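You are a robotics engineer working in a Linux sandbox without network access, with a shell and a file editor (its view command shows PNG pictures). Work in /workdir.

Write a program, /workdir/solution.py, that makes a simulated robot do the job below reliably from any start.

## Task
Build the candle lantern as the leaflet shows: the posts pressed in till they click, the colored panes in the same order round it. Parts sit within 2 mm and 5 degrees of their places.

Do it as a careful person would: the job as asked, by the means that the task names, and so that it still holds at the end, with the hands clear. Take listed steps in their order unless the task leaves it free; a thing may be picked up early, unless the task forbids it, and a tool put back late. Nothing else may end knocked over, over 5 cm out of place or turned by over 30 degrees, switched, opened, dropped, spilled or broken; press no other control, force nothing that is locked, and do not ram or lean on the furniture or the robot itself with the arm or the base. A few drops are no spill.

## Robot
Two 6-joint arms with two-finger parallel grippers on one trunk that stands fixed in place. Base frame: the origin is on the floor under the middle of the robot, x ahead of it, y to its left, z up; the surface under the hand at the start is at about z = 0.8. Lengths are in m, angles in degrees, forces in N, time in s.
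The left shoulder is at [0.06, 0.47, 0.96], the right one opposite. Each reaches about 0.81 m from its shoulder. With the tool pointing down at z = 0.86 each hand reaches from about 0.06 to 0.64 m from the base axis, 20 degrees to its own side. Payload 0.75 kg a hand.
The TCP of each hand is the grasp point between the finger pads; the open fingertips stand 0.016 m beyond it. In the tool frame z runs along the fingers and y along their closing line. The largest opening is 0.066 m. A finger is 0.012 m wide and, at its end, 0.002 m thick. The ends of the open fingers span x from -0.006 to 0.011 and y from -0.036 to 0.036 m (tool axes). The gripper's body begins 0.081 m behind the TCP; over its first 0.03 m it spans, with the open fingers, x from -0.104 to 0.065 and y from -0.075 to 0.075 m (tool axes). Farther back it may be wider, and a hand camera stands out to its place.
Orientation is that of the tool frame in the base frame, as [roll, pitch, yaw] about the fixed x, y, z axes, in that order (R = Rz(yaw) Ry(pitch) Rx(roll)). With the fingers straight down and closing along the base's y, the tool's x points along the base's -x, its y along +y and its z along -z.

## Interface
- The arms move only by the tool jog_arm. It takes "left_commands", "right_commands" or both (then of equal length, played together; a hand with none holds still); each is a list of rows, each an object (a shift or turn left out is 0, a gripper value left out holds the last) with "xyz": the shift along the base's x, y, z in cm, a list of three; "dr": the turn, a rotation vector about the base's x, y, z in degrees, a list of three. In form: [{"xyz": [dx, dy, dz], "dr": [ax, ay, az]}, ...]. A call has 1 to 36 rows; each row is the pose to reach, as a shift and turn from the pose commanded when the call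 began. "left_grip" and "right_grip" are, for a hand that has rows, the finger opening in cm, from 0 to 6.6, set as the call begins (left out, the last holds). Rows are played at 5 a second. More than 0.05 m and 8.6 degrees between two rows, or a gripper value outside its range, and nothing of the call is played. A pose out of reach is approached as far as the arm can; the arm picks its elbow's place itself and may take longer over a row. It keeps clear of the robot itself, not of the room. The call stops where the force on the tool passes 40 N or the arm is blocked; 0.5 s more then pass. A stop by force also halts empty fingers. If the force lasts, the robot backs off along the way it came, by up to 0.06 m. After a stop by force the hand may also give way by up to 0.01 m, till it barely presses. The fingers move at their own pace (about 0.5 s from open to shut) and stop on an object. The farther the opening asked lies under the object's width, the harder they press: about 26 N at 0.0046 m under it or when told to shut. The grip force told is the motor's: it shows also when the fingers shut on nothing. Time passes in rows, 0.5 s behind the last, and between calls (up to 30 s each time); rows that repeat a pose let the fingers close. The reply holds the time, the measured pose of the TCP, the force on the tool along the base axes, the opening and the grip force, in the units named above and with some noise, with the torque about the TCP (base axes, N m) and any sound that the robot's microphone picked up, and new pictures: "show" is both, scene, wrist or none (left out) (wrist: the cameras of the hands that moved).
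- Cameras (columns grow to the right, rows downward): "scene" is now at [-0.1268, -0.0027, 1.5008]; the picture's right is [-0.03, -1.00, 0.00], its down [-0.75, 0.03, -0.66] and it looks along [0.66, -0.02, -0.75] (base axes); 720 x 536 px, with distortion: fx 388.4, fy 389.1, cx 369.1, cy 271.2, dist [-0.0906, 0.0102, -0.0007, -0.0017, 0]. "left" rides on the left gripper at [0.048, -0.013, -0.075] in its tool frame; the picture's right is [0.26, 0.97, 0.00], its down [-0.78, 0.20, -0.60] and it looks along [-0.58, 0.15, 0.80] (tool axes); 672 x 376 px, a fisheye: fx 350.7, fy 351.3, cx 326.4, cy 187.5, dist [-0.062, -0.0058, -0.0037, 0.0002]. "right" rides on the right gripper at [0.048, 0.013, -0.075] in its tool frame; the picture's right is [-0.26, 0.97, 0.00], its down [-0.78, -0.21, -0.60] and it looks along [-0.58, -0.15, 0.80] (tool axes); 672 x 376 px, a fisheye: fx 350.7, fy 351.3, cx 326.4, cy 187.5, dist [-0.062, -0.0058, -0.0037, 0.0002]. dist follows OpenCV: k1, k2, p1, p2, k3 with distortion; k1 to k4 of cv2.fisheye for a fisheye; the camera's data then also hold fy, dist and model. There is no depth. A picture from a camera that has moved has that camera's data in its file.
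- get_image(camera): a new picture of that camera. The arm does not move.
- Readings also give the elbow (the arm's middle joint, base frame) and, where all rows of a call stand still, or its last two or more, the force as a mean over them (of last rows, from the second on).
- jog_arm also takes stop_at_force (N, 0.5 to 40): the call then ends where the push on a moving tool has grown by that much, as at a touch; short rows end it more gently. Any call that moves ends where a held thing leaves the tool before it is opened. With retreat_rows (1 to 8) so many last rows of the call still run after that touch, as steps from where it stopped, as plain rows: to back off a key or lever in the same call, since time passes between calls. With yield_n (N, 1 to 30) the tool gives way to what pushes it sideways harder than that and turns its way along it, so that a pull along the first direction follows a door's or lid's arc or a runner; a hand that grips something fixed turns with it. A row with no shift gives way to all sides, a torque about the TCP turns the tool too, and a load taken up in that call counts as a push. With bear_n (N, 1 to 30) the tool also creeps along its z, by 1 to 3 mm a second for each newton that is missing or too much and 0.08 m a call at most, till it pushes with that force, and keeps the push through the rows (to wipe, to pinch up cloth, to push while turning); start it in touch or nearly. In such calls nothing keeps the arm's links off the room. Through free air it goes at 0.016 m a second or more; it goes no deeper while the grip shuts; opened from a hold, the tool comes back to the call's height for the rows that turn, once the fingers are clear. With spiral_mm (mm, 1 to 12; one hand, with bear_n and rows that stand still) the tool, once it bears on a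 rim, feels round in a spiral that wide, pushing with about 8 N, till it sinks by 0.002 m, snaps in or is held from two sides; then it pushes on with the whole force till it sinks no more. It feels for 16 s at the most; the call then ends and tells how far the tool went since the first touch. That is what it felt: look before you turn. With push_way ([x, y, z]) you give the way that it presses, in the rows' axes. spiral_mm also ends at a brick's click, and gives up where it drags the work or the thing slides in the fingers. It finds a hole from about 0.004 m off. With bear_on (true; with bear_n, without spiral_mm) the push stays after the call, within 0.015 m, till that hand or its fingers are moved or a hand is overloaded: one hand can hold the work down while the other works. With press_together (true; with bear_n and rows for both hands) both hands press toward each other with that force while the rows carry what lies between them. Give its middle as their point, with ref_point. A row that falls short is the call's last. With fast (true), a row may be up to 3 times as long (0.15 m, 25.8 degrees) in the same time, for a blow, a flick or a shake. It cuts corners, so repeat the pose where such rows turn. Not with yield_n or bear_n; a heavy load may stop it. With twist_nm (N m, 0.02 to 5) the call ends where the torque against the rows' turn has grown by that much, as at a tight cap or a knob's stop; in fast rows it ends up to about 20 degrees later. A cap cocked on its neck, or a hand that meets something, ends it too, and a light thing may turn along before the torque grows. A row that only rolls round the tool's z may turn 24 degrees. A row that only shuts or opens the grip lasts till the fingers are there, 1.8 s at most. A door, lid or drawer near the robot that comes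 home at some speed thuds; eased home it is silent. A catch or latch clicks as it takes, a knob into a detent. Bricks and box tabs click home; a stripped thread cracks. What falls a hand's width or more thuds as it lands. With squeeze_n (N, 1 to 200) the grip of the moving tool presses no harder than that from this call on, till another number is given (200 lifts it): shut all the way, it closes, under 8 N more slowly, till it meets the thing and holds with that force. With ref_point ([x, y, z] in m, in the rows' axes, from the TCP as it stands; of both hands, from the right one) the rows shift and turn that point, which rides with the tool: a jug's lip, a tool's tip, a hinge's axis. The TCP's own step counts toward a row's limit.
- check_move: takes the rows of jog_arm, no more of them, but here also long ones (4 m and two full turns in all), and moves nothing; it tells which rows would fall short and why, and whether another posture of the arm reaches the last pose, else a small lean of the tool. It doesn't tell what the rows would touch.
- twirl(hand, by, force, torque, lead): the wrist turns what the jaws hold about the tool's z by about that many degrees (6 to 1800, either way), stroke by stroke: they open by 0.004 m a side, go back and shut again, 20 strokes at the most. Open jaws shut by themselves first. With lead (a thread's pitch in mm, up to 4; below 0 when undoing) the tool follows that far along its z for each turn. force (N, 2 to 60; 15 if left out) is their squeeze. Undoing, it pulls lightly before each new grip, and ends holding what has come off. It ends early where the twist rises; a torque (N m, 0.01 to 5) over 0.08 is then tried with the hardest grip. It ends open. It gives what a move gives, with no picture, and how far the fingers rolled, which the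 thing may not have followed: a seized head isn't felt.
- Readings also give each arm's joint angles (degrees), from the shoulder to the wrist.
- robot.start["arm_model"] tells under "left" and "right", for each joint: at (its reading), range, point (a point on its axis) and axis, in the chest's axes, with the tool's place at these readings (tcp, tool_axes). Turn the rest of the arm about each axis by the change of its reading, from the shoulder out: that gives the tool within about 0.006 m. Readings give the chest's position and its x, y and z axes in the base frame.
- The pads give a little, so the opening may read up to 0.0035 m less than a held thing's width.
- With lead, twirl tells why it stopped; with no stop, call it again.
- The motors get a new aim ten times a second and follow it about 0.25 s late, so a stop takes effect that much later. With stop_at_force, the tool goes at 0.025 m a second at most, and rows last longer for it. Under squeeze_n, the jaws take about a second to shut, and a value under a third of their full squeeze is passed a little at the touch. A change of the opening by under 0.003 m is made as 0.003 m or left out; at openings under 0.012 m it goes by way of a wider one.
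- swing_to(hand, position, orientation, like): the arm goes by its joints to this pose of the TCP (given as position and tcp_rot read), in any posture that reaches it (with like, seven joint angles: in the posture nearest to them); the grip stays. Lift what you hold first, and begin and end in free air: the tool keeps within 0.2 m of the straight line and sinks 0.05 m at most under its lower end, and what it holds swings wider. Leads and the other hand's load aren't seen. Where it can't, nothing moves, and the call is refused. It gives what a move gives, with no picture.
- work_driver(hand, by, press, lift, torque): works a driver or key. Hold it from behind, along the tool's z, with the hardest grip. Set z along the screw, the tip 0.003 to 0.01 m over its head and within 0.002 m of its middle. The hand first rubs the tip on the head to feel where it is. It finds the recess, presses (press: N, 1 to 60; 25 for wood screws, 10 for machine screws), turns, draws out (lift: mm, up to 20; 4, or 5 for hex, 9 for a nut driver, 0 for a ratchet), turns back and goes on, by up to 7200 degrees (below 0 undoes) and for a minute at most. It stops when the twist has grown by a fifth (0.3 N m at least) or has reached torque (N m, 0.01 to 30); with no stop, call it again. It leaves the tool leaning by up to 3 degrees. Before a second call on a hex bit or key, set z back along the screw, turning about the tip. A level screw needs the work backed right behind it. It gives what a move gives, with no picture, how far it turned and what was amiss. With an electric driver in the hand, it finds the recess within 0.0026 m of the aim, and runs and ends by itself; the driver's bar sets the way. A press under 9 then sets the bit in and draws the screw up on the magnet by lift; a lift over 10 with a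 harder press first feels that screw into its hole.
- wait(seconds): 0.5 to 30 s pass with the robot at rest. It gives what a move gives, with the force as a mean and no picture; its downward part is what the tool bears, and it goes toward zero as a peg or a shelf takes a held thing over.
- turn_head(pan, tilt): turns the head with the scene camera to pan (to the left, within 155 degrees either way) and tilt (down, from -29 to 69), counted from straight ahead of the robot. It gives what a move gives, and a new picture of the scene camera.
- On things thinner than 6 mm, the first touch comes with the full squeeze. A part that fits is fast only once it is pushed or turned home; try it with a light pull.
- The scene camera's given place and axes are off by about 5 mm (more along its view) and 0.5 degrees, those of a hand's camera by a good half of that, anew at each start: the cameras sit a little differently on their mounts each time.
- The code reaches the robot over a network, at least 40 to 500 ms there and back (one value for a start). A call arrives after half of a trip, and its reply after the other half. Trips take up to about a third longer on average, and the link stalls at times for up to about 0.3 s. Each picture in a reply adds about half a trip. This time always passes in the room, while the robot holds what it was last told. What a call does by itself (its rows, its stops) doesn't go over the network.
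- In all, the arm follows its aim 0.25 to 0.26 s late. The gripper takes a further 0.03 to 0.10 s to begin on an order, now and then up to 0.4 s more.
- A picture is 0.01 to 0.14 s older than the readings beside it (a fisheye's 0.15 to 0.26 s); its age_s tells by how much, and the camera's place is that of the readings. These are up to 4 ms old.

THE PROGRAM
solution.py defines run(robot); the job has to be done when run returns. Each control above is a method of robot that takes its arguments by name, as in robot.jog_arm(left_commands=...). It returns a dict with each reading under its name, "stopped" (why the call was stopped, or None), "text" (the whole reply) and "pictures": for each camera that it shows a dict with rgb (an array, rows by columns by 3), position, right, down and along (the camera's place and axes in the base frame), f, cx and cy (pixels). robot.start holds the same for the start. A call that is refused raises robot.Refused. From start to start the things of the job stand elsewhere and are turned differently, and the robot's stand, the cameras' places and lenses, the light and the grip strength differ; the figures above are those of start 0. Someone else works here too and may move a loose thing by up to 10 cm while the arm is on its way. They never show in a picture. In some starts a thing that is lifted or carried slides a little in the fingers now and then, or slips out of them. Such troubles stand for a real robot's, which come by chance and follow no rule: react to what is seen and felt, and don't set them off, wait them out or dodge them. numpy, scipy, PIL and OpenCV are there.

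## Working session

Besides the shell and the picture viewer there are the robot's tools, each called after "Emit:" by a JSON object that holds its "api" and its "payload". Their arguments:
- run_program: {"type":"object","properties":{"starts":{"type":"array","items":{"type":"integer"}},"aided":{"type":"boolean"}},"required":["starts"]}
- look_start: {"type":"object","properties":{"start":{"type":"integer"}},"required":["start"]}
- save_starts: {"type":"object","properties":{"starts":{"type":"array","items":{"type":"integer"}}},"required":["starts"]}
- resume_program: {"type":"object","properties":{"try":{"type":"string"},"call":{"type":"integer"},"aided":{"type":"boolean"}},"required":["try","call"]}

Start 0 reads:
time_s: 0.0
left_position: [0.3303, 0.1264, 1.0124]
left_tcp_rot: [179.1, -0.8, 179.8]
left_contact_force: [-0.3, -0.5, 0.5]
left_moment: [-0.01, -0.04, -0.02]
left_width: 0.0661
left_grasp_force: 0.1
left_joint angles: [51.8, 16.4, 0.0, 77.1, 0.1, 87.7, 51.5]
left_elbow: [0.1482, 0.3581, 1.2311]
right_position: [0.3024, -0.1839, 1.0859]
right_tcp_rot: [-179.2, -0.8, -179.9]
right_contact_force: [-0.3, -0.1, -0.1]
right_moment: [-0.01, 0.02, -0.02]
right_width: 0.0661
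right_grasp_force: 0.0
right_joint angles: [49.7, 4.0, 0.0, 80.1, 0.1, 97.0, 49.5]
right_elbow: [0.112, -0.4091, 1.2552]
chest position: [-0.0002, -0.0001, 0.96]
chest axes: [[1.0, -0.0002, 0.0], [0.0002, 1.0, 0.0], [0.0, 0.0, 1.0]]
head pan, tilt: [-1.9, 49.0]
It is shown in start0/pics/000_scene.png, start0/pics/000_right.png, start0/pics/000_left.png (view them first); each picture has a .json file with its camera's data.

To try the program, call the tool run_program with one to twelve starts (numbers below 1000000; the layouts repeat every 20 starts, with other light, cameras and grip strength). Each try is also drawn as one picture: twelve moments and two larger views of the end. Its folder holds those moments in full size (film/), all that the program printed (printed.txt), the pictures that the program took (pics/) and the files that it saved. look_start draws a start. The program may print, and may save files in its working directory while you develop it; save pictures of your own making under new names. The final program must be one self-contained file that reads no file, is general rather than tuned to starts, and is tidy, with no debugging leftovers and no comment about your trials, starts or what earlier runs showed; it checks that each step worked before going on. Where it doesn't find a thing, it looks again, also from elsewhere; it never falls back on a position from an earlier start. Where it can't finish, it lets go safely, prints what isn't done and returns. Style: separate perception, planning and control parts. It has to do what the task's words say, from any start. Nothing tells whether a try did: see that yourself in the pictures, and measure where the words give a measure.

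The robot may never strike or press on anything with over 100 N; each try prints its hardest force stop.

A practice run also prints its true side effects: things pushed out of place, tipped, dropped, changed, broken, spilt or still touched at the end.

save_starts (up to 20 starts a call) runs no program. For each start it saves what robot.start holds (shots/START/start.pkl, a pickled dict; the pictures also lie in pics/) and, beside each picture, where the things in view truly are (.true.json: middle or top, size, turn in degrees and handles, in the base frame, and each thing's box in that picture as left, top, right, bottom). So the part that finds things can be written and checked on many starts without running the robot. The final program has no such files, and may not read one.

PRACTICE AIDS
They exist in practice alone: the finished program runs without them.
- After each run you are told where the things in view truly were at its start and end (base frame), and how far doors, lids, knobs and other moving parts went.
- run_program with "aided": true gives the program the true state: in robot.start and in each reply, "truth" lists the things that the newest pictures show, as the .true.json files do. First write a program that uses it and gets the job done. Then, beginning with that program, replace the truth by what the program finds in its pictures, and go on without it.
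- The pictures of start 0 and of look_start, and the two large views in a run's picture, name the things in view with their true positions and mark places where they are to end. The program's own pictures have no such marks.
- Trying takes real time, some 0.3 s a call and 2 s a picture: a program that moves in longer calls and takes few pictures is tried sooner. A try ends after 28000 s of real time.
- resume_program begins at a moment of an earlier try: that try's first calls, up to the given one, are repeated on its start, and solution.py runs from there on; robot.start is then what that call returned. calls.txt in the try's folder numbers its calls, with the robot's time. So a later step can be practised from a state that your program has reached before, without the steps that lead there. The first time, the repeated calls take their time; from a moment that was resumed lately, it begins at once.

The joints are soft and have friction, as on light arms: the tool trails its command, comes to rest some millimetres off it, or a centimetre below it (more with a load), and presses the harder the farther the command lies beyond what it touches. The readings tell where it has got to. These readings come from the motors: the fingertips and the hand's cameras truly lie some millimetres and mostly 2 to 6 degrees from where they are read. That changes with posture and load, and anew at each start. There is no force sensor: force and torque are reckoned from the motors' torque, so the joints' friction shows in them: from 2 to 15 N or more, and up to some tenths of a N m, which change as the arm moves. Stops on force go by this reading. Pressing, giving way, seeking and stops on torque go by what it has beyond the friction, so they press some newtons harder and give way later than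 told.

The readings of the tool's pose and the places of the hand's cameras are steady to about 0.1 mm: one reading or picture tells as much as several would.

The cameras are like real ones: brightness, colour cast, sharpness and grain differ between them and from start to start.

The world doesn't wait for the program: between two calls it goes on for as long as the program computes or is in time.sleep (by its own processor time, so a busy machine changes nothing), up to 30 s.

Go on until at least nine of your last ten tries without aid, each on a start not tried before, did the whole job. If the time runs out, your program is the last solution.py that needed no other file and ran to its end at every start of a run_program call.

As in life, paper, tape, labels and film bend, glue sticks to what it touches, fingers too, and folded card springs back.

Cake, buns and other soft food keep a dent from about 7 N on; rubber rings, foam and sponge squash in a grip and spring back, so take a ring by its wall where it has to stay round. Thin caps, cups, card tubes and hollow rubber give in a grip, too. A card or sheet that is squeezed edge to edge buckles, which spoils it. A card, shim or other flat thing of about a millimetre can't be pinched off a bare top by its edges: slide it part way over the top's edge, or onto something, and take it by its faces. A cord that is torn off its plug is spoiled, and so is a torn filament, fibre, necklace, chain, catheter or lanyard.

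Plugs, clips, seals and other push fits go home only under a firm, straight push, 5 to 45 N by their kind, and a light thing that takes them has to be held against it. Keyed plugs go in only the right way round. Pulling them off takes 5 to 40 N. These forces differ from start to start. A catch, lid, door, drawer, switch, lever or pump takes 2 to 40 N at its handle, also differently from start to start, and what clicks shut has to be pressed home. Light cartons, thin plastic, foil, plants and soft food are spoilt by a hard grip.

```bash
cd /workdir; ls -laR . | head -50; cat start0/pics/*.json; nproc; free -g; python3 -c "import sys, numpy, scipy, cv2; print(sys.version, numpy.__version__, scipy.__version__, cv2.__version__)"
```

```text
.:
total 16
drwxr-xr-x  4 agent agent 4096 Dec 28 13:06 .
drwxr-xr-x 22 root  root  4096 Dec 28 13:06 ..
drwxr-xr-x  2 agent agent 4096 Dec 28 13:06 pics
drwxr-xr-x  3 agent agent 4096 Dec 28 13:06 start0

./pics:
total 8
drwxr-xr-x 2 agent agent 4096 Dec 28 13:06 .
drwxr-xr-x 4 agent agent 4096 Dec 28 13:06 ..

./start0:
total 12
drwxr-xr-x 3 agent agent 4096 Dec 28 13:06 .
drwxr-xr-x 4 agent agent 4096 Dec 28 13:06 ..
drwxr-xr-x 2 agent agent 4096 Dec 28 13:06 pics

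./start0/pics:
total 1216
drwxr-xr-x 2 agent agent   4096 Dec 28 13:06 .
drwxr-xr-x 3 agent agent   4096 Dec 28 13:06 ..
-rw-r--r-- 1 agent agent    274 Jan  1  1970 000_left.json
-rw-r--r-- 1 agent agent 311675 Jan  1  1970 000_left.png
-rw-r--r-- 1 agent agent    277 Jan  1  1970 000_right.json
-rw-r--r-- 1 agent agent 355877 Jan  1  1970 000_right.png
-rw-r--r-- 1 agent agent    281 Jan  1  1970 000_scene.json
-rw-r--r-- 1 agent agent 548890 Jan  1  1970 000_scene.png
{"position": [0.2826, 0.1123, 1.0871], "right": [-0.2528, 0.9673, 0.0195], "down": [0.7858, 0.1936, 0.5875], "along": [0.5645, 0.1639, -0.809], "f": 350.7, "cx": 326.4, "cy": 187.5, "fy": 351.3, "dist": [-0.062, -0.0058, -0.0037, 0.0002], "model": "fisheye", "age_s": 0.214}{"position": [0.2551, -0.1698, 1.1618], "right": [0.2528, 0.9673, -0.0179], "down": [0.7851, -0.1943, 0.5881], "along": [0.5654, -0.1627, -0.8086], "f": 350.7, "cx": 326.4, "cy": 187.5, "fy": 351.3, "dist": [-0.062, -0.0058, -0.0037, 0.0002], "model": "fisheye", "age_s": 0.18}{"position": [-0.1268, -0.0027, 1.5008], "right": [-0.0334, -0.9994, 0.0], "down": [-0.7543, 0.0252, -0.6561], "along": [0.6557, -0.0219, -0.7547], "f": 388.4, "cx": 369.1, "cy": 271.2, "fy": 389.1, "dist": [-0.0906, 0.0102, -0.0007, -0.0017, 0], "model": "radial", "age_s": 0.132}2
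               total        used        free      shared  buff/cache   available
Mem:               3           0           3           0           0           3
Swap:              0           0           0
3.13.15 (main, Aug  5 2026, 12:25:43) [GCC 15.3.0] 2.3.5 1.16.1 4.12.0
```

View /workdir/start0/pics/000_scene.png

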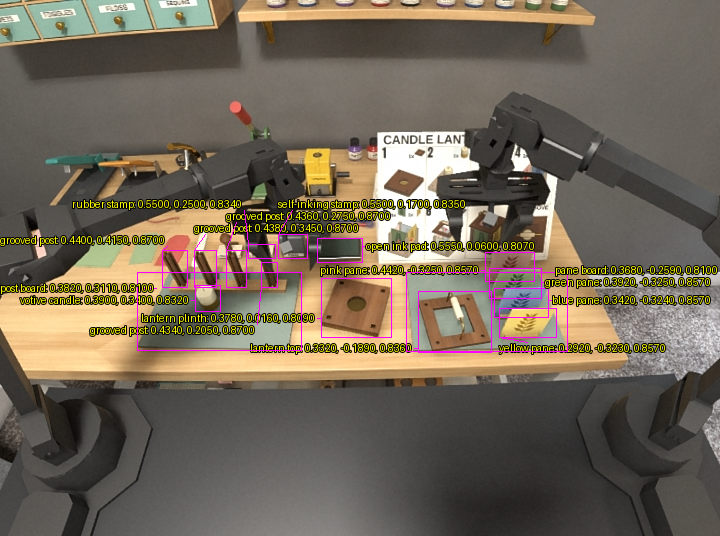

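View /workdir/start0/pics/000_right.png

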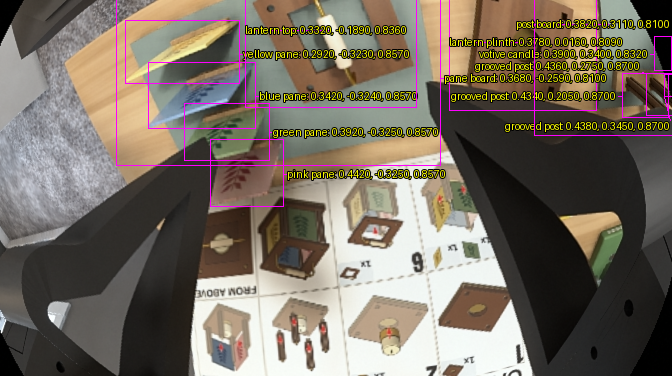

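View /workdir/start0/pics/000_left.png

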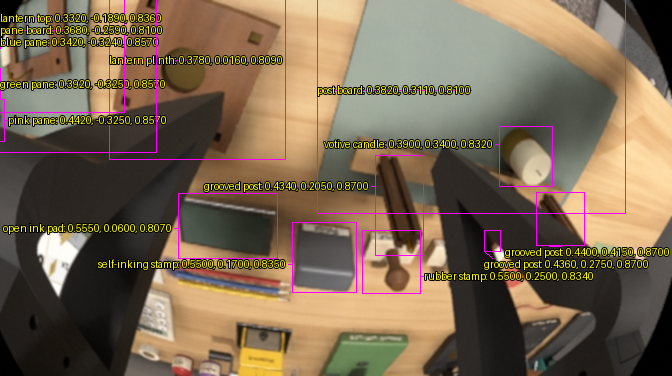

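Emit:
{"api": "save_starts", "payload": {"starts": [0,1,2,3,4,5,6,7,8,9,10,11,12,13,14,15,16,17,18,19]}}

```text
shots/0: start.pkl, pics/000_scene.true.json, pics/000_right.true.json, pics/000_left.true.json
shots/1: start.pkl, pics/000_scene.true.json, pics/000_right.true.json, pics/000_left.true.json
shots/2: start.pkl, pics/000_scene.true.json, pics/000_right.true.json, pics/000_left.true.json
shots/3: start.pkl, pics/000_scene.true.json, pics/000_right.true.json, pics/000_left.true.json
shots/4: start.pkl, pics/000_scene.true.json, pics/000_right.true.json, pics/000_left.true.json
shots/5: start.pkl, pics/000_scene.true.json, pics/000_right.true.json, pics/000_left.true.json
shots/6: start.pkl, pics/000_scene.true.json, pics/000_right.true.json, pics/000_left.true.json
shots/7: start.pkl, pics/000_scene.true.json, pics/000_right.true.json, pics/000_left.true.json
shots/8: start.pkl, pics/000_scene.true.json, pics/000_right.true.json, pics/000_left.true.json
shots/9: start.pkl, pics/000_scene.true.json, pics/000_right.true.json, pics/000_left.true.json
shots/10: start.pkl, pics/000_scene.true.json, pics/000_right.true.json, pics/000_left.true.json
shots/11: start.pkl, pics/000_scene.true.json, pics/000_right.true.json, pics/000_left.true.json
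shots/12: start.pkl, pics/000_scene.true.json, pics/000_right.true.json, pics/000_left.true.json
shots/13: start.pkl, pics/000_scene.true.json, pics/000_right.true.json, pics/000_left.true.json
shots/14: start.pkl, pics/000_scene.true.json, pics/000_right.true.json, pics/000_left.true.json
shots/15: start.pkl, pics/000_scene.true.json, pics/000_right.true.json, pics/000_left.true.json
shots/16: start.pkl, pics/000_scene.true.json, pics/000_right.true.json, pics/000_left.true.json
shots/17: start.pkl, pics/000_scene.true.json, pics/000_right.true.json, pics/000_left.true.json
shots/18: start.pkl, pics/000_scene.true.json, pics/000_right.true.json, pics/000_left.true.json
shots/19: start.pkl, pics/000_scene.true.json, pics/000_right.true.json, pics/000_left.true.json
```

```bash
cd /workdir; ls -R shots/0; cat shots/0/pics/000_scene.true.json; echo; python3 -c "
import pickle
d=pickle.load(open('shots/0/start.pkl','rb'))
for k,v in d.items():
    if k=='pictures':
        for c,p in v.items(): print(c,{a:(b if a!='rgb' else b.shape) for a,b in p.items()})
    else: print(k,':',v)
"
```

```text
shots/0:
pics
start.pkl

shots/0/pics:
000_left.json
000_left.png
000_left.true.json
000_right.json
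000_right.png
000_right.true.json
000_scene.json
000_scene.png
000_scene.true.json
{"time_s": 0.0, "things": [{"name": "lantern plinth", "centre": [0.378, 0.016, 0.809], "size": [0.124, 0.124, 0.018], "yaw": 165.0, "tilt": 0, "foot_top_z": [0.8, 0.818], "box": [321, 278, 391, 337]}, {"name": "votive candle", "centre": [0.39, 0.34, 0.832], "size": [0.04, 0.04, 0.048], "yaw": 149.0, "tilt": 0, "foot_top_z": [0.808, 0.856], "box": [195, 285, 220, 311]}, {"name": "blue pane", "centre": [0.342, -0.324, 0.857], "size": [0.086, 0.003, 0.098], "yaw": -91.0, "tilt": 0, "foot_top_z": [0.808, 0.906], "box": [494, 288, 548, 317]}, {"name": "pink pane", "centre": [0.442, -0.325, 0.857], "size": [0.086, 0.003, 0.098], "yaw": -91.0, "tilt": 0, "foot_top_z": [0.808, 0.906], "box": [485, 252, 534, 281]}, {"name": "yellow pane", "centre": [0.292, -0.323, 0.857], "size": [0.086, 0.003, 0.098], "yaw": -91.0, "tilt": 0, "foot_top_z": [0.808, 0.906], "box": [499, 308, 556, 337]}, {"name": "green pane", "centre": [0.392, -0.325, 0.857], "size": [0.086, 0.003, 0.098], "yaw": -91.0, "tilt": 0, "foot_top_z": [0.808, 0.906], "box": [489, 268, 541, 298]}, {"name": "lantern top", "centre": [0.332, -0.189, 0.836], "size": [0.124, 0.124, 0.057], "yaw": -172.0, "tilt": 0, "foot_top_z": [0.808, 0.865], "box": [418, 291, 491, 352]}, {"name": "grooved post", "centre": [0.44, 0.415, 0.87], "size": [0.016, 0.016, 0.121], "yaw": -92.0, "tilt": 0, "foot_top_z": [0.81, 0.931], "box": [162, 250, 187, 287]}, {"name": "grooved post", "centre": [0.438, 0.345, 0.87], "size": [0.016, 0.016, 0.121], "yaw": -92.0, "tilt": 0, "foot_top_z": [0.81, 0.931], "box": [194, 250, 216, 287]}, {"name": "grooved post", "centre": [0.436, 0.275, 0.87], "size": [0.016, 0.016, 0.121], "yaw": -92.0, "tilt": 0, "foot_top_z": [0.81, 0.931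], "box": [226, 250, 246, 287]}, {"name": "grooved post", "centre": [0.434, 0.205, 0.87], "size": [0.016, 0.016, 0.121], "yaw": -92.0, "tilt": 0, "foot_top_z": [0.81, 0.931], "box": [261, 262, 277, 287]}, {"name": "post board", "centre": [0.382, 0.311, 0.81], "size": [0.32, 0.205, 0.02], "yaw": -92.0, "tilt": 0, "foot_top_z": [0.8, 0.82], "box": [137, 272, 301, 350]}, {"name": "self-inking stamp", "centre": [0.55, 0.17, 0.835], "size": [0.06, 0.034, 0.07], "yaw": -90.0, "tilt": 0, "foot_top_z": [0.8, 0.87], "box": [278, 234, 307, 258]}, {"name": "pane board", "centre": [0.368, -0.259, 0.81], "size": [0.32, 0.205, 0.02], "yaw": -91.0, "tilt": 0, "foot_top_z": [0.8, 0.82], "box": [406, 272, 567, 351]}, {"name": "open ink pad", "centre": [0.555, 0.06, 0.807], "size": [0.11, 0.07, 0.014], "yaw": -90.0, "tilt": 0, "foot_top_z": [0.8, 0.814], "box": [317, 238, 362, 262]}, {"name": "rubber stamp", "centre": [0.55, 0.25, 0.834], "size": [0.06, 0.034, 0.068], "yaw": -90.0, "tilt": 0, "foot_top_z": [0.8, 0.868], "box": [248, 244, 275, 258]}]}
stopped : None
text : time_s: 0.0
left_position: [0.3303, 0.1264, 1.0124]
left_tcp_rot: [179.1, -0.8, 179.8]
left_contact_force: [-0.3, -0.5, 0.5]
left_moment: [-0.01, -0.04, -0.02]
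left_width: 0.0661
left_grasp_force: 0.1
left_joint angles: [51.8, 16.4, 0.0, 77.1, 0.1, 87.7, 51.5]
left_elbow: [0.1482, 0.3581, 1.2311]
right_position: [0.3024, -0.1839, 1.0859]
right_tcp_rot: [-179.2, -0.8, -179.9]
right_contact_force: [-0.3, -0.1, -0.1]
right_moment: [-0.01, 0.02, -0.02]
right_width: 0.0661
right_grasp_force: 0.0
right_joint angles: [49.7, 4.0, 0.0, 80.1, 0.1, 97.0, 49.5]
right_elbow: [0.112, -0.4091, 1.2552]
chest position: [-0.0002, -0.0001, 0.96]
chest axes: [[1.0, -0.0002, 0.0], [0.0002, 1.0, 0.0], [0.0, 0.0, 1.0]]
head pan, tilt: [-1.9, 49.0]
time_s : 0.0
left_position : [0.3303, 0.1264, 1.0124]
left_tcp_rot : [179.1, -0.8, 179.8]
left_contact_force : [-0.3, -0.5, 0.5]
left_moment : [-0.01, -0.04, -0.02]
left_width : 0.0661
left_grasp_force : 0.1
left_joint angles : [51.8, 16.4, 0.0, 77.1, 0.1, 87.7, 51.5]
left_elbow : [0.1482, 0.3581, 1.2311]
right_position : [0.3024, -0.1839, 1.0859]
right_tcp_rot : [-179.2, -0.8, -179.9]
right_contact_force : [-0.3, -0.1, -0.1]
right_moment : [-0.01, 0.02, -0.02]
right_width : 0.0661
right_grasp_force : 0.0
right_joint angles : [49.7, 4.0, 0.0, 80.1, 0.1, 97.0, 49.5]
right_elbow : [0.112, -0.4091, 1.2552]
chest position : [-0.0002, -0.0001, 0.96]
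chest axes : [[1.0, -0.0002, 0.0], [0.0002, 1.0, 0.0], [0.0, 0.0, 1.0]]
head pan, tilt : [-1.9, 49.0]
scene {'position': array([-0.1268, -0.0027,  1.5008]), 'right': array([-0.0334, -0.9994,  0.    ]), 'down': array([-0.7543,  0.0252, -0.6561]), 'along': array([ 0.6557, -0.0219, -0.7547]), 'f': 388.4, 'cx': 369.1, 'cy': 271.2, 'fy': 389.1, 'dist': array([-0.0906,  0.0102, -0.0007, -0.0017,  0.    ]), 'model': 'radial', 'age_s': 0.132, 'rgb': (536, 720, 3)}
right {'position': array([ 0.2551, -0.1698,  1.1618]), 'right': array([ 0.2528,  0.9673, -0.0179]), 'down': array([ 0.7851, -0.1943,  0.5881]), 'along': array([ 0.5654, -0.1627, -0.8086]), 'f': 350.7, 'cx': 326.4, 'cy': 187.5, 'fy': 351.3, 'dist': array([-0.062 , -0.0058, -0.0037,  0.0002]), 'model': 'fisheye', 'age_s': 0.18, 'rgb': (376, 672, 3)}
left {'position': array([0.2826, 0.1123, 1.0871]), 'right': array([-0.2528,  0.9673,  0.0195]), 'down': array([0.7858, 0.1936, 0.5875]), 'along': array([ 0.5645,  0.1639, -0.809 ]), 'f': 350.7, 'cx': 326.4, 'cy': 187.5, 'fy': 351.3, 'dist': array([-0.062 , -0.0058, -0.0037,  0.0002]), 'model': 'fisheye', 'age_s': 0.214, 'rgb': (376, 672, 3)}
arm_model : {'left': {'at': [51.79, 16.43, 0.0, 77.15, 0.11, 87.69, 51.5], 'range': [[-175.0, 175.0], [-104.0, 70.0], [0.0, 0.0], [2.0, 178.0], [-175.0, 175.0], [-105.0, 126.0], [-175.0, 175.0]], 'point': [[0.06, 0.47, -0.048], [0.06, 0.47, 0.0], [0.06, 0.47, 0.0], [0.1478, 0.3584, 0.2709], [0.2713, 0.2016, 0.2584], [0.333, 0.1232, 0.2521], [0.3314, 0.1249, 0.1474]], 'axis': [[0.0, 0.0, -1.0], [0.7857, 0.6186, 0.0], [0.0, 0.0, 0.0], [0.7857, 0.6186, 0.0], [-0.6174, 0.7842, 0.0625], [0.7857, 0.6187, -0.0019], [0.0152, -0.0162, 0.9998]], 'slides': [False, False, False, False, False, False, False], 'tcp': [0.3301, 0.1264, 0.0524], 'tool_axes':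 [[-0.9999, 0.0041, 0.0145], [0.0043, 0.9999, 0.0162], [-0.0144, 0.0162, -0.9998]]}, 'right': {'at': [49.69, 4.05, 0.0, 80.09, 0.07, 97.03, 49.54], 'range': [[-175.0, 175.0], [-104.0, 70.0], [0.0, 0.0], [2.0, 178.0], [-175.0, 175.0], [-105.0, 126.0], [-175.0, 175.0]], 'point': [[0.06, -0.47, -0.0481], [0.06, -0.47, 0.0], [0.06, -0.47, 0.0], [0.1121, -0.4086, 0.295], [0.2408, -0.2568, 0.3155], [0.3052, -0.181, 0.3257], [0.3037, -0.1825, 0.221]], 'axis': [[0.0, 0.0, 1.0], [-0.7626, 0.6469, 0.0], [0.0, 0.0, 0.0], [-0.7626, 0.6469, 0.0], [0.6435, 0.7586, 0.1022], [-0.7626, 0.6468, 0.0012], [-0.014, -0.0147, -0.9998]], 'slides': [False, False, False, False, False, False, False], 'tcp': [0.3025, -0.1839, 0.126], 'tool_axes': [[-0.9999, -0.0019, 0.0133], [-0.0021, 0.9999, -0.0147], [-0.0132, -0.0147, -0.9998]]}}
```

View /workdir/shots/0/pics/000_scene.png

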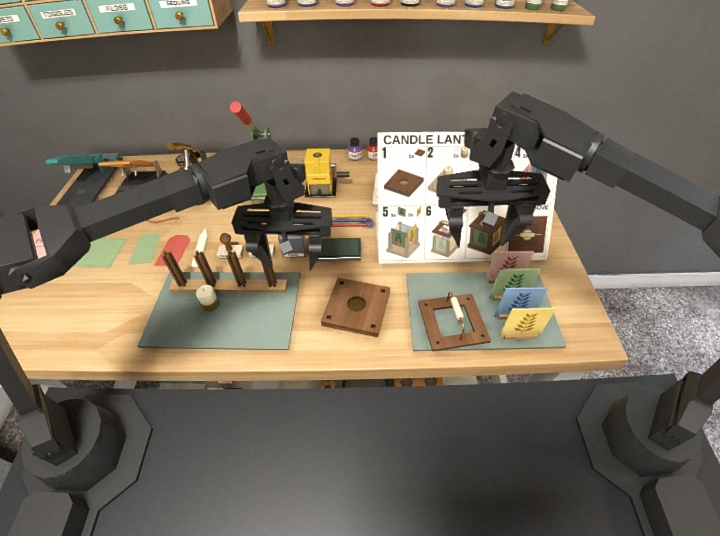

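```bash
cd /workdir; mkdir -p tmp; python3 -c "
import cv2, numpy as np, json
ims=[cv2.imread(f'shots/{i}/pics/000_scene.png') for i in range(20)]
print([i.shape for i in ims])
for k in range(0,20,10):
    rows=[]
    for r in range(5):
        row=[]
        for c in range(2):
            im=ims[k+r*2+c][90:400].copy(); cv2.putText(im,str(k+r*2+c),(5,25),0,0.9,(0,0,255),2); row.append(im)
        rows.append(np.hstack(row))
    cv2.imwrite(f'tmp/mont{k}.png',np.vstack(rows))
for i in range(20):
    t=json.load(open(f'shots/{i}/pics/000_scene.true.json'))['things']
    print('---',i)
    print('; '.join(f\"{o['name']} {o['centre']} {o['yaw']}\" for o in t if any(w in o['name'] for w in ['lantern','candle','board','leaf'])))
    print('   ','; '.join(f\"{o['name']} {o['centre'][:2]}\" for o in t if any(w in o['name'] for w in [' pane'])))
"
```

```text
[(536, 720, 3), (536, 720, 3), (536, 720, 3), (536, 720, 3), (536, 720, 3), (536, 720, 3), (536, 720, 3), (536, 720, 3), (536, 720, 3), (536, 720, 3), (536, 720, 3), (536, 720, 3), (536, 720, 3), (536, 720, 3), (536, 720, 3), (536, 720, 3), (536, 720, 3), (536, 720, 3), (536, 720, 3), (536, 720, 3)]
--- 0
lantern plinth [0.378, 0.016, 0.809] 165.0; votive candle [0.39, 0.34, 0.832] 149.0; lantern top [0.332, -0.189, 0.836] -172.0; post board [0.382, 0.311, 0.81] -92.0; pane board [0.368, -0.259, 0.81] -91.0
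    blue pane [0.342, -0.324]; pink pane [0.442, -0.325]; yellow pane [0.292, -0.323]; green pane [0.392, -0.325]
--- 1
lantern plinth [0.459, 0.122, 0.809] 3.0; votive candle [0.468, 0.259, 0.828] -130.0; lantern top [0.426, -0.046, 0.836] -163.0; pane board [0.44, -0.148, 0.81] -89.0; leaflet [0.658, -0.14, 0.933] -90.0; post board [0.418, 0.433, 0.81] -87.0
    blue pane [0.416, -0.214]; pink pane [0.516, -0.212]; yellow pane [0.366, -0.215]; green pane [0.466, -0.213]
--- 2
lantern plinth [0.344, 0.0, 0.809] -109.0; votive candle [0.478, 0.086, 0.829] -142.0; lantern top [0.374, -0.243, 0.836] -95.0; post board [0.38, 0.26, 0.81] -90.0; pane board [0.368, -0.325, 0.81] -95.0
    blue pane [0.338, -0.388]; pink pane [0.437, -0.396]; yellow pane [0.288, -0.384]; green pane [0.387, -0.392]
--- 3
lantern plinth [0.369, 0.091, 0.809] -1.0; votive candle [0.38, 0.504, 0.832] -63.0; lantern top [0.336, -0.107, 0.836] 99.0; pane board [0.378, -0.231, 0.81] -93.0; post board [0.378, 0.347, 0.81] -88.0
    blue pane [0.35, -0.294]; pink pane [0.449, -0.3]; yellow pane [0.3, -0.292]; green pane [0.399, -0.297]
--- 4
lantern plinth [0.345, 0.08, 0.809] -114.0; votive candle [0.369, 0.306, 0.832] -104.0; lantern top [0.323, -0.105, 0.836] 135.0; pane board [0.381, -0.205, 0.81] -89.0; leaflet [0.608, -0.19, 0.933] -90.0; post board [0.369, 0.391, 0.81] -91.0
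    blue pane [0.357, -0.27]; pink pane [0.457, -0.269]; yellow pane [0.307, -0.271]; green pane [0.407, -0.269]
--- 5
lantern plinth [0.325, 0.028, 0.809] 176.0; votive candle [0.291, 0.442, 0.832] -27.0; lantern top [0.398, -0.142, 0.836] 87.0; pane board [0.369, -0.276, 0.81] -95.0; post board [0.357, 0.344, 0.81] -89.0; leaflet [0.608, -0.24, 0.933] -90.0
    blue pane [0.338, -0.339]; pink pane [0.437, -0.348]; yellow pane [0.288, -0.334]; green pane [0.387, -0.343]
--- 6
lantern plinth [0.465, -0.051, 0.809] -168.0; votive candle [0.413, 0.131, 0.832] -179.0; lantern top [0.506, -0.252, 0.836] -64.0; pane board [0.48, -0.351, 0.81] -93.0
    blue pane [0.452, -0.414]; pink pane [0.552, -0.42]; yellow pane [0.402, -0.411]; green pane [0.502, -0.417]
--- 7
lantern plinth [0.455, -0.069, 0.809] 14.0; votive candle [0.396, 0.137, 0.832] 32.0; lantern top [0.468, -0.297, 0.836] -88.0; pane board [0.471, -0.379, 0.81] -88.0; leaflet [0.708, -0.34, 0.933] -90.0
    blue pane [0.448, -0.444]; pink pane [0.548, -0.441]; yellow pane [0.398, -0.446]; green pane [0.498, -0.443]
--- 8
lantern plinth [0.382, 0.096, 0.809] 109.0; votive candle [0.313, 0.435, 0.832] -24.0; lantern top [0.369, -0.101, 0.836] -92.0; pane board [0.366, -0.183, 0.81] -92.0; leaflet [0.596, -0.143, 0.933] -91.0; post board [0.371, 0.432, 0.81] -93.0
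    blue pane [0.338, -0.246]; pink pane [0.438, -0.25]; yellow pane [0.288, -0.245]; green pane [0.388, -0.248]
--- 9
lantern plinth [0.412, -0.011, 0.809] 107.0; votive candle [0.448, 0.425, 0.829] 81.0; lantern top [0.443, -0.221, 0.836] 167.0; pane board [0.414, -0.36, 0.81] -90.0; leaflet [0.658, -0.29, 0.933] -90.0
    blue pane [0.389, -0.425]; pink pane [0.489, -0.425]; yellow pane [0.339, -0.425]; green pane [0.439, -0.425]
--- 10
lantern plinth [0.491, 0.028, 0.809] 167.0; votive candle [0.645, 0.41, 0.831] -149.0; lantern top [0.526, -0.169, 0.836] -104.0
    blue pane [0.506, -0.367]; pink pane [0.606, -0.371]; yellow pane [0.456, -0.365]; green pane [0.556, -0.369]
--- 11
lantern plinth [0.355, -0.042, 0.809] -101.0; votive candle [0.314, 0.208, 0.832] 125.0; lantern top [0.306, -0.25, 0.836] 93.0; post board [0.38, 0.222, 0.81] -90.0; pane board [0.381, -0.328, 0.81] -93.0
    blue pane [0.353, -0.391]; pink pane [0.452, -0.397]; yellow pane [0.303, -0.388]; green pane [0.403, -0.394]
--- 12
lantern plinth [0.346, 0.075, 0.809] -56.0; votive candle [0.523, 0.437, 0.819] 98.0; lantern top [0.306, -0.144, 0.836] 79.0; pane board [0.38, -0.214, 0.81] -93.0; post board [0.378, 0.36, 0.81] -91.0
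    blue pane [0.352, -0.277]; pink pane [0.452, -0.283]; yellow pane [0.302, -0.275]; green pane [0.402, -0.28]
--- 13
lantern plinth [0.435, -0.005, 0.809] -20.0; votive candle [0.481, 0.228, 0.832] 147.0; lantern top [0.504, -0.197, 0.836] 15.0; pane board [0.472, -0.275, 0.81] -87.0; leaflet [0.708, -0.24, 0.933] -90.0
    blue pane [0.451, -0.341]; pink pane [0.551, -0.336]; yellow pane [0.401, -0.344]; green pane [0.501, -0.339]
--- 14
lantern plinth [0.443, -0.063, 0.809] 122.0; votive candle [0.469, 0.328, 0.832] -109.0; lantern top [0.4, -0.237, 0.836] 5.0; pane board [0.48, -0.37, 0.81] -90.0; leaflet [0.708, -0.34, 0.933] -90.0
    blue pane [0.455, -0.435]; pink pane [0.555, -0.435]; yellow pane [0.405, -0.435]; green pane [0.505, -0.435]
--- 15
lantern plinth [0.424, 0.091, 0.809] -33.0; votive candle [0.379, 0.397, 0.832] -40.0; lantern top [0.459, -0.097, 0.836] -107.0; post board [0.399, 0.379, 0.81] -90.0; pane board [0.417, -0.226, 0.81] -93.0
    blue pane [0.389, -0.29]; pink pane [0.489, -0.295]; yellow pane [0.339, -0.287]; green pane [0.439, -0.292]
--- 16
lantern plinth [0.419, 0.062, 0.809] -102.0; votive candle [0.409, 0.299, 0.832] 20.0; lantern top [0.357, -0.169, 0.836] 97.0; pane board [0.432, -0.236, 0.81] -90.0; post board [0.404, 0.349, 0.81] -88.0; leaflet [0.658, -0.19, 0.933] -90.0
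    blue pane [0.407, -0.301]; pink pane [0.507, -0.301]; yellow pane [0.357, -0.301]; green pane [0.457, -0.301]
--- 17
lantern plinth [0.498, 0.087, 0.809] -24.0; votive candle [0.364, 0.262, 0.829] -156.0; lantern top [0.434, -0.117, 0.836] 39.0; pane board [0.483, -0.194, 0.81] -89.0; post board [0.48, 0.36, 0.81] -90.0
    blue pane [0.459, -0.26]; pink pane [0.559, -0.258]; yellow pane [0.409, -0.261]; green pane [0.509, -0.259]
--- 18
lantern plinth [0.352, 0.118, 0.809] -155.0; votive candle [0.281, 0.25, 0.832] 76.0; lantern top [0.396, -0.111, 0.836] -107.0; pane board [0.361, -0.184, 0.81] -88.0; post board [0.378, 0.382, 0.81] -89.0; leaflet [0.608, -0.14, 0.933] -90.0
    blue pane [0.338, -0.25]; pink pane [0.438, -0.247]; yellow pane [0.288, -0.251]; green pane [0.388, -0.248]
--- 19
lantern plinth [0.527, 0.084, 0.809] -27.0; votive candle [0.453, 0.225, 0.832] -140.0; lantern top [0.542, -0.09, 0.836] -6.0; post board [0.52, 0.371, 0.81] -90.0
    blue pane [0.503, -0.279]; pink pane [0.603, -0.275]; yellow pane [0.453, -0.281]; green pane [0.553, -0.277]
```

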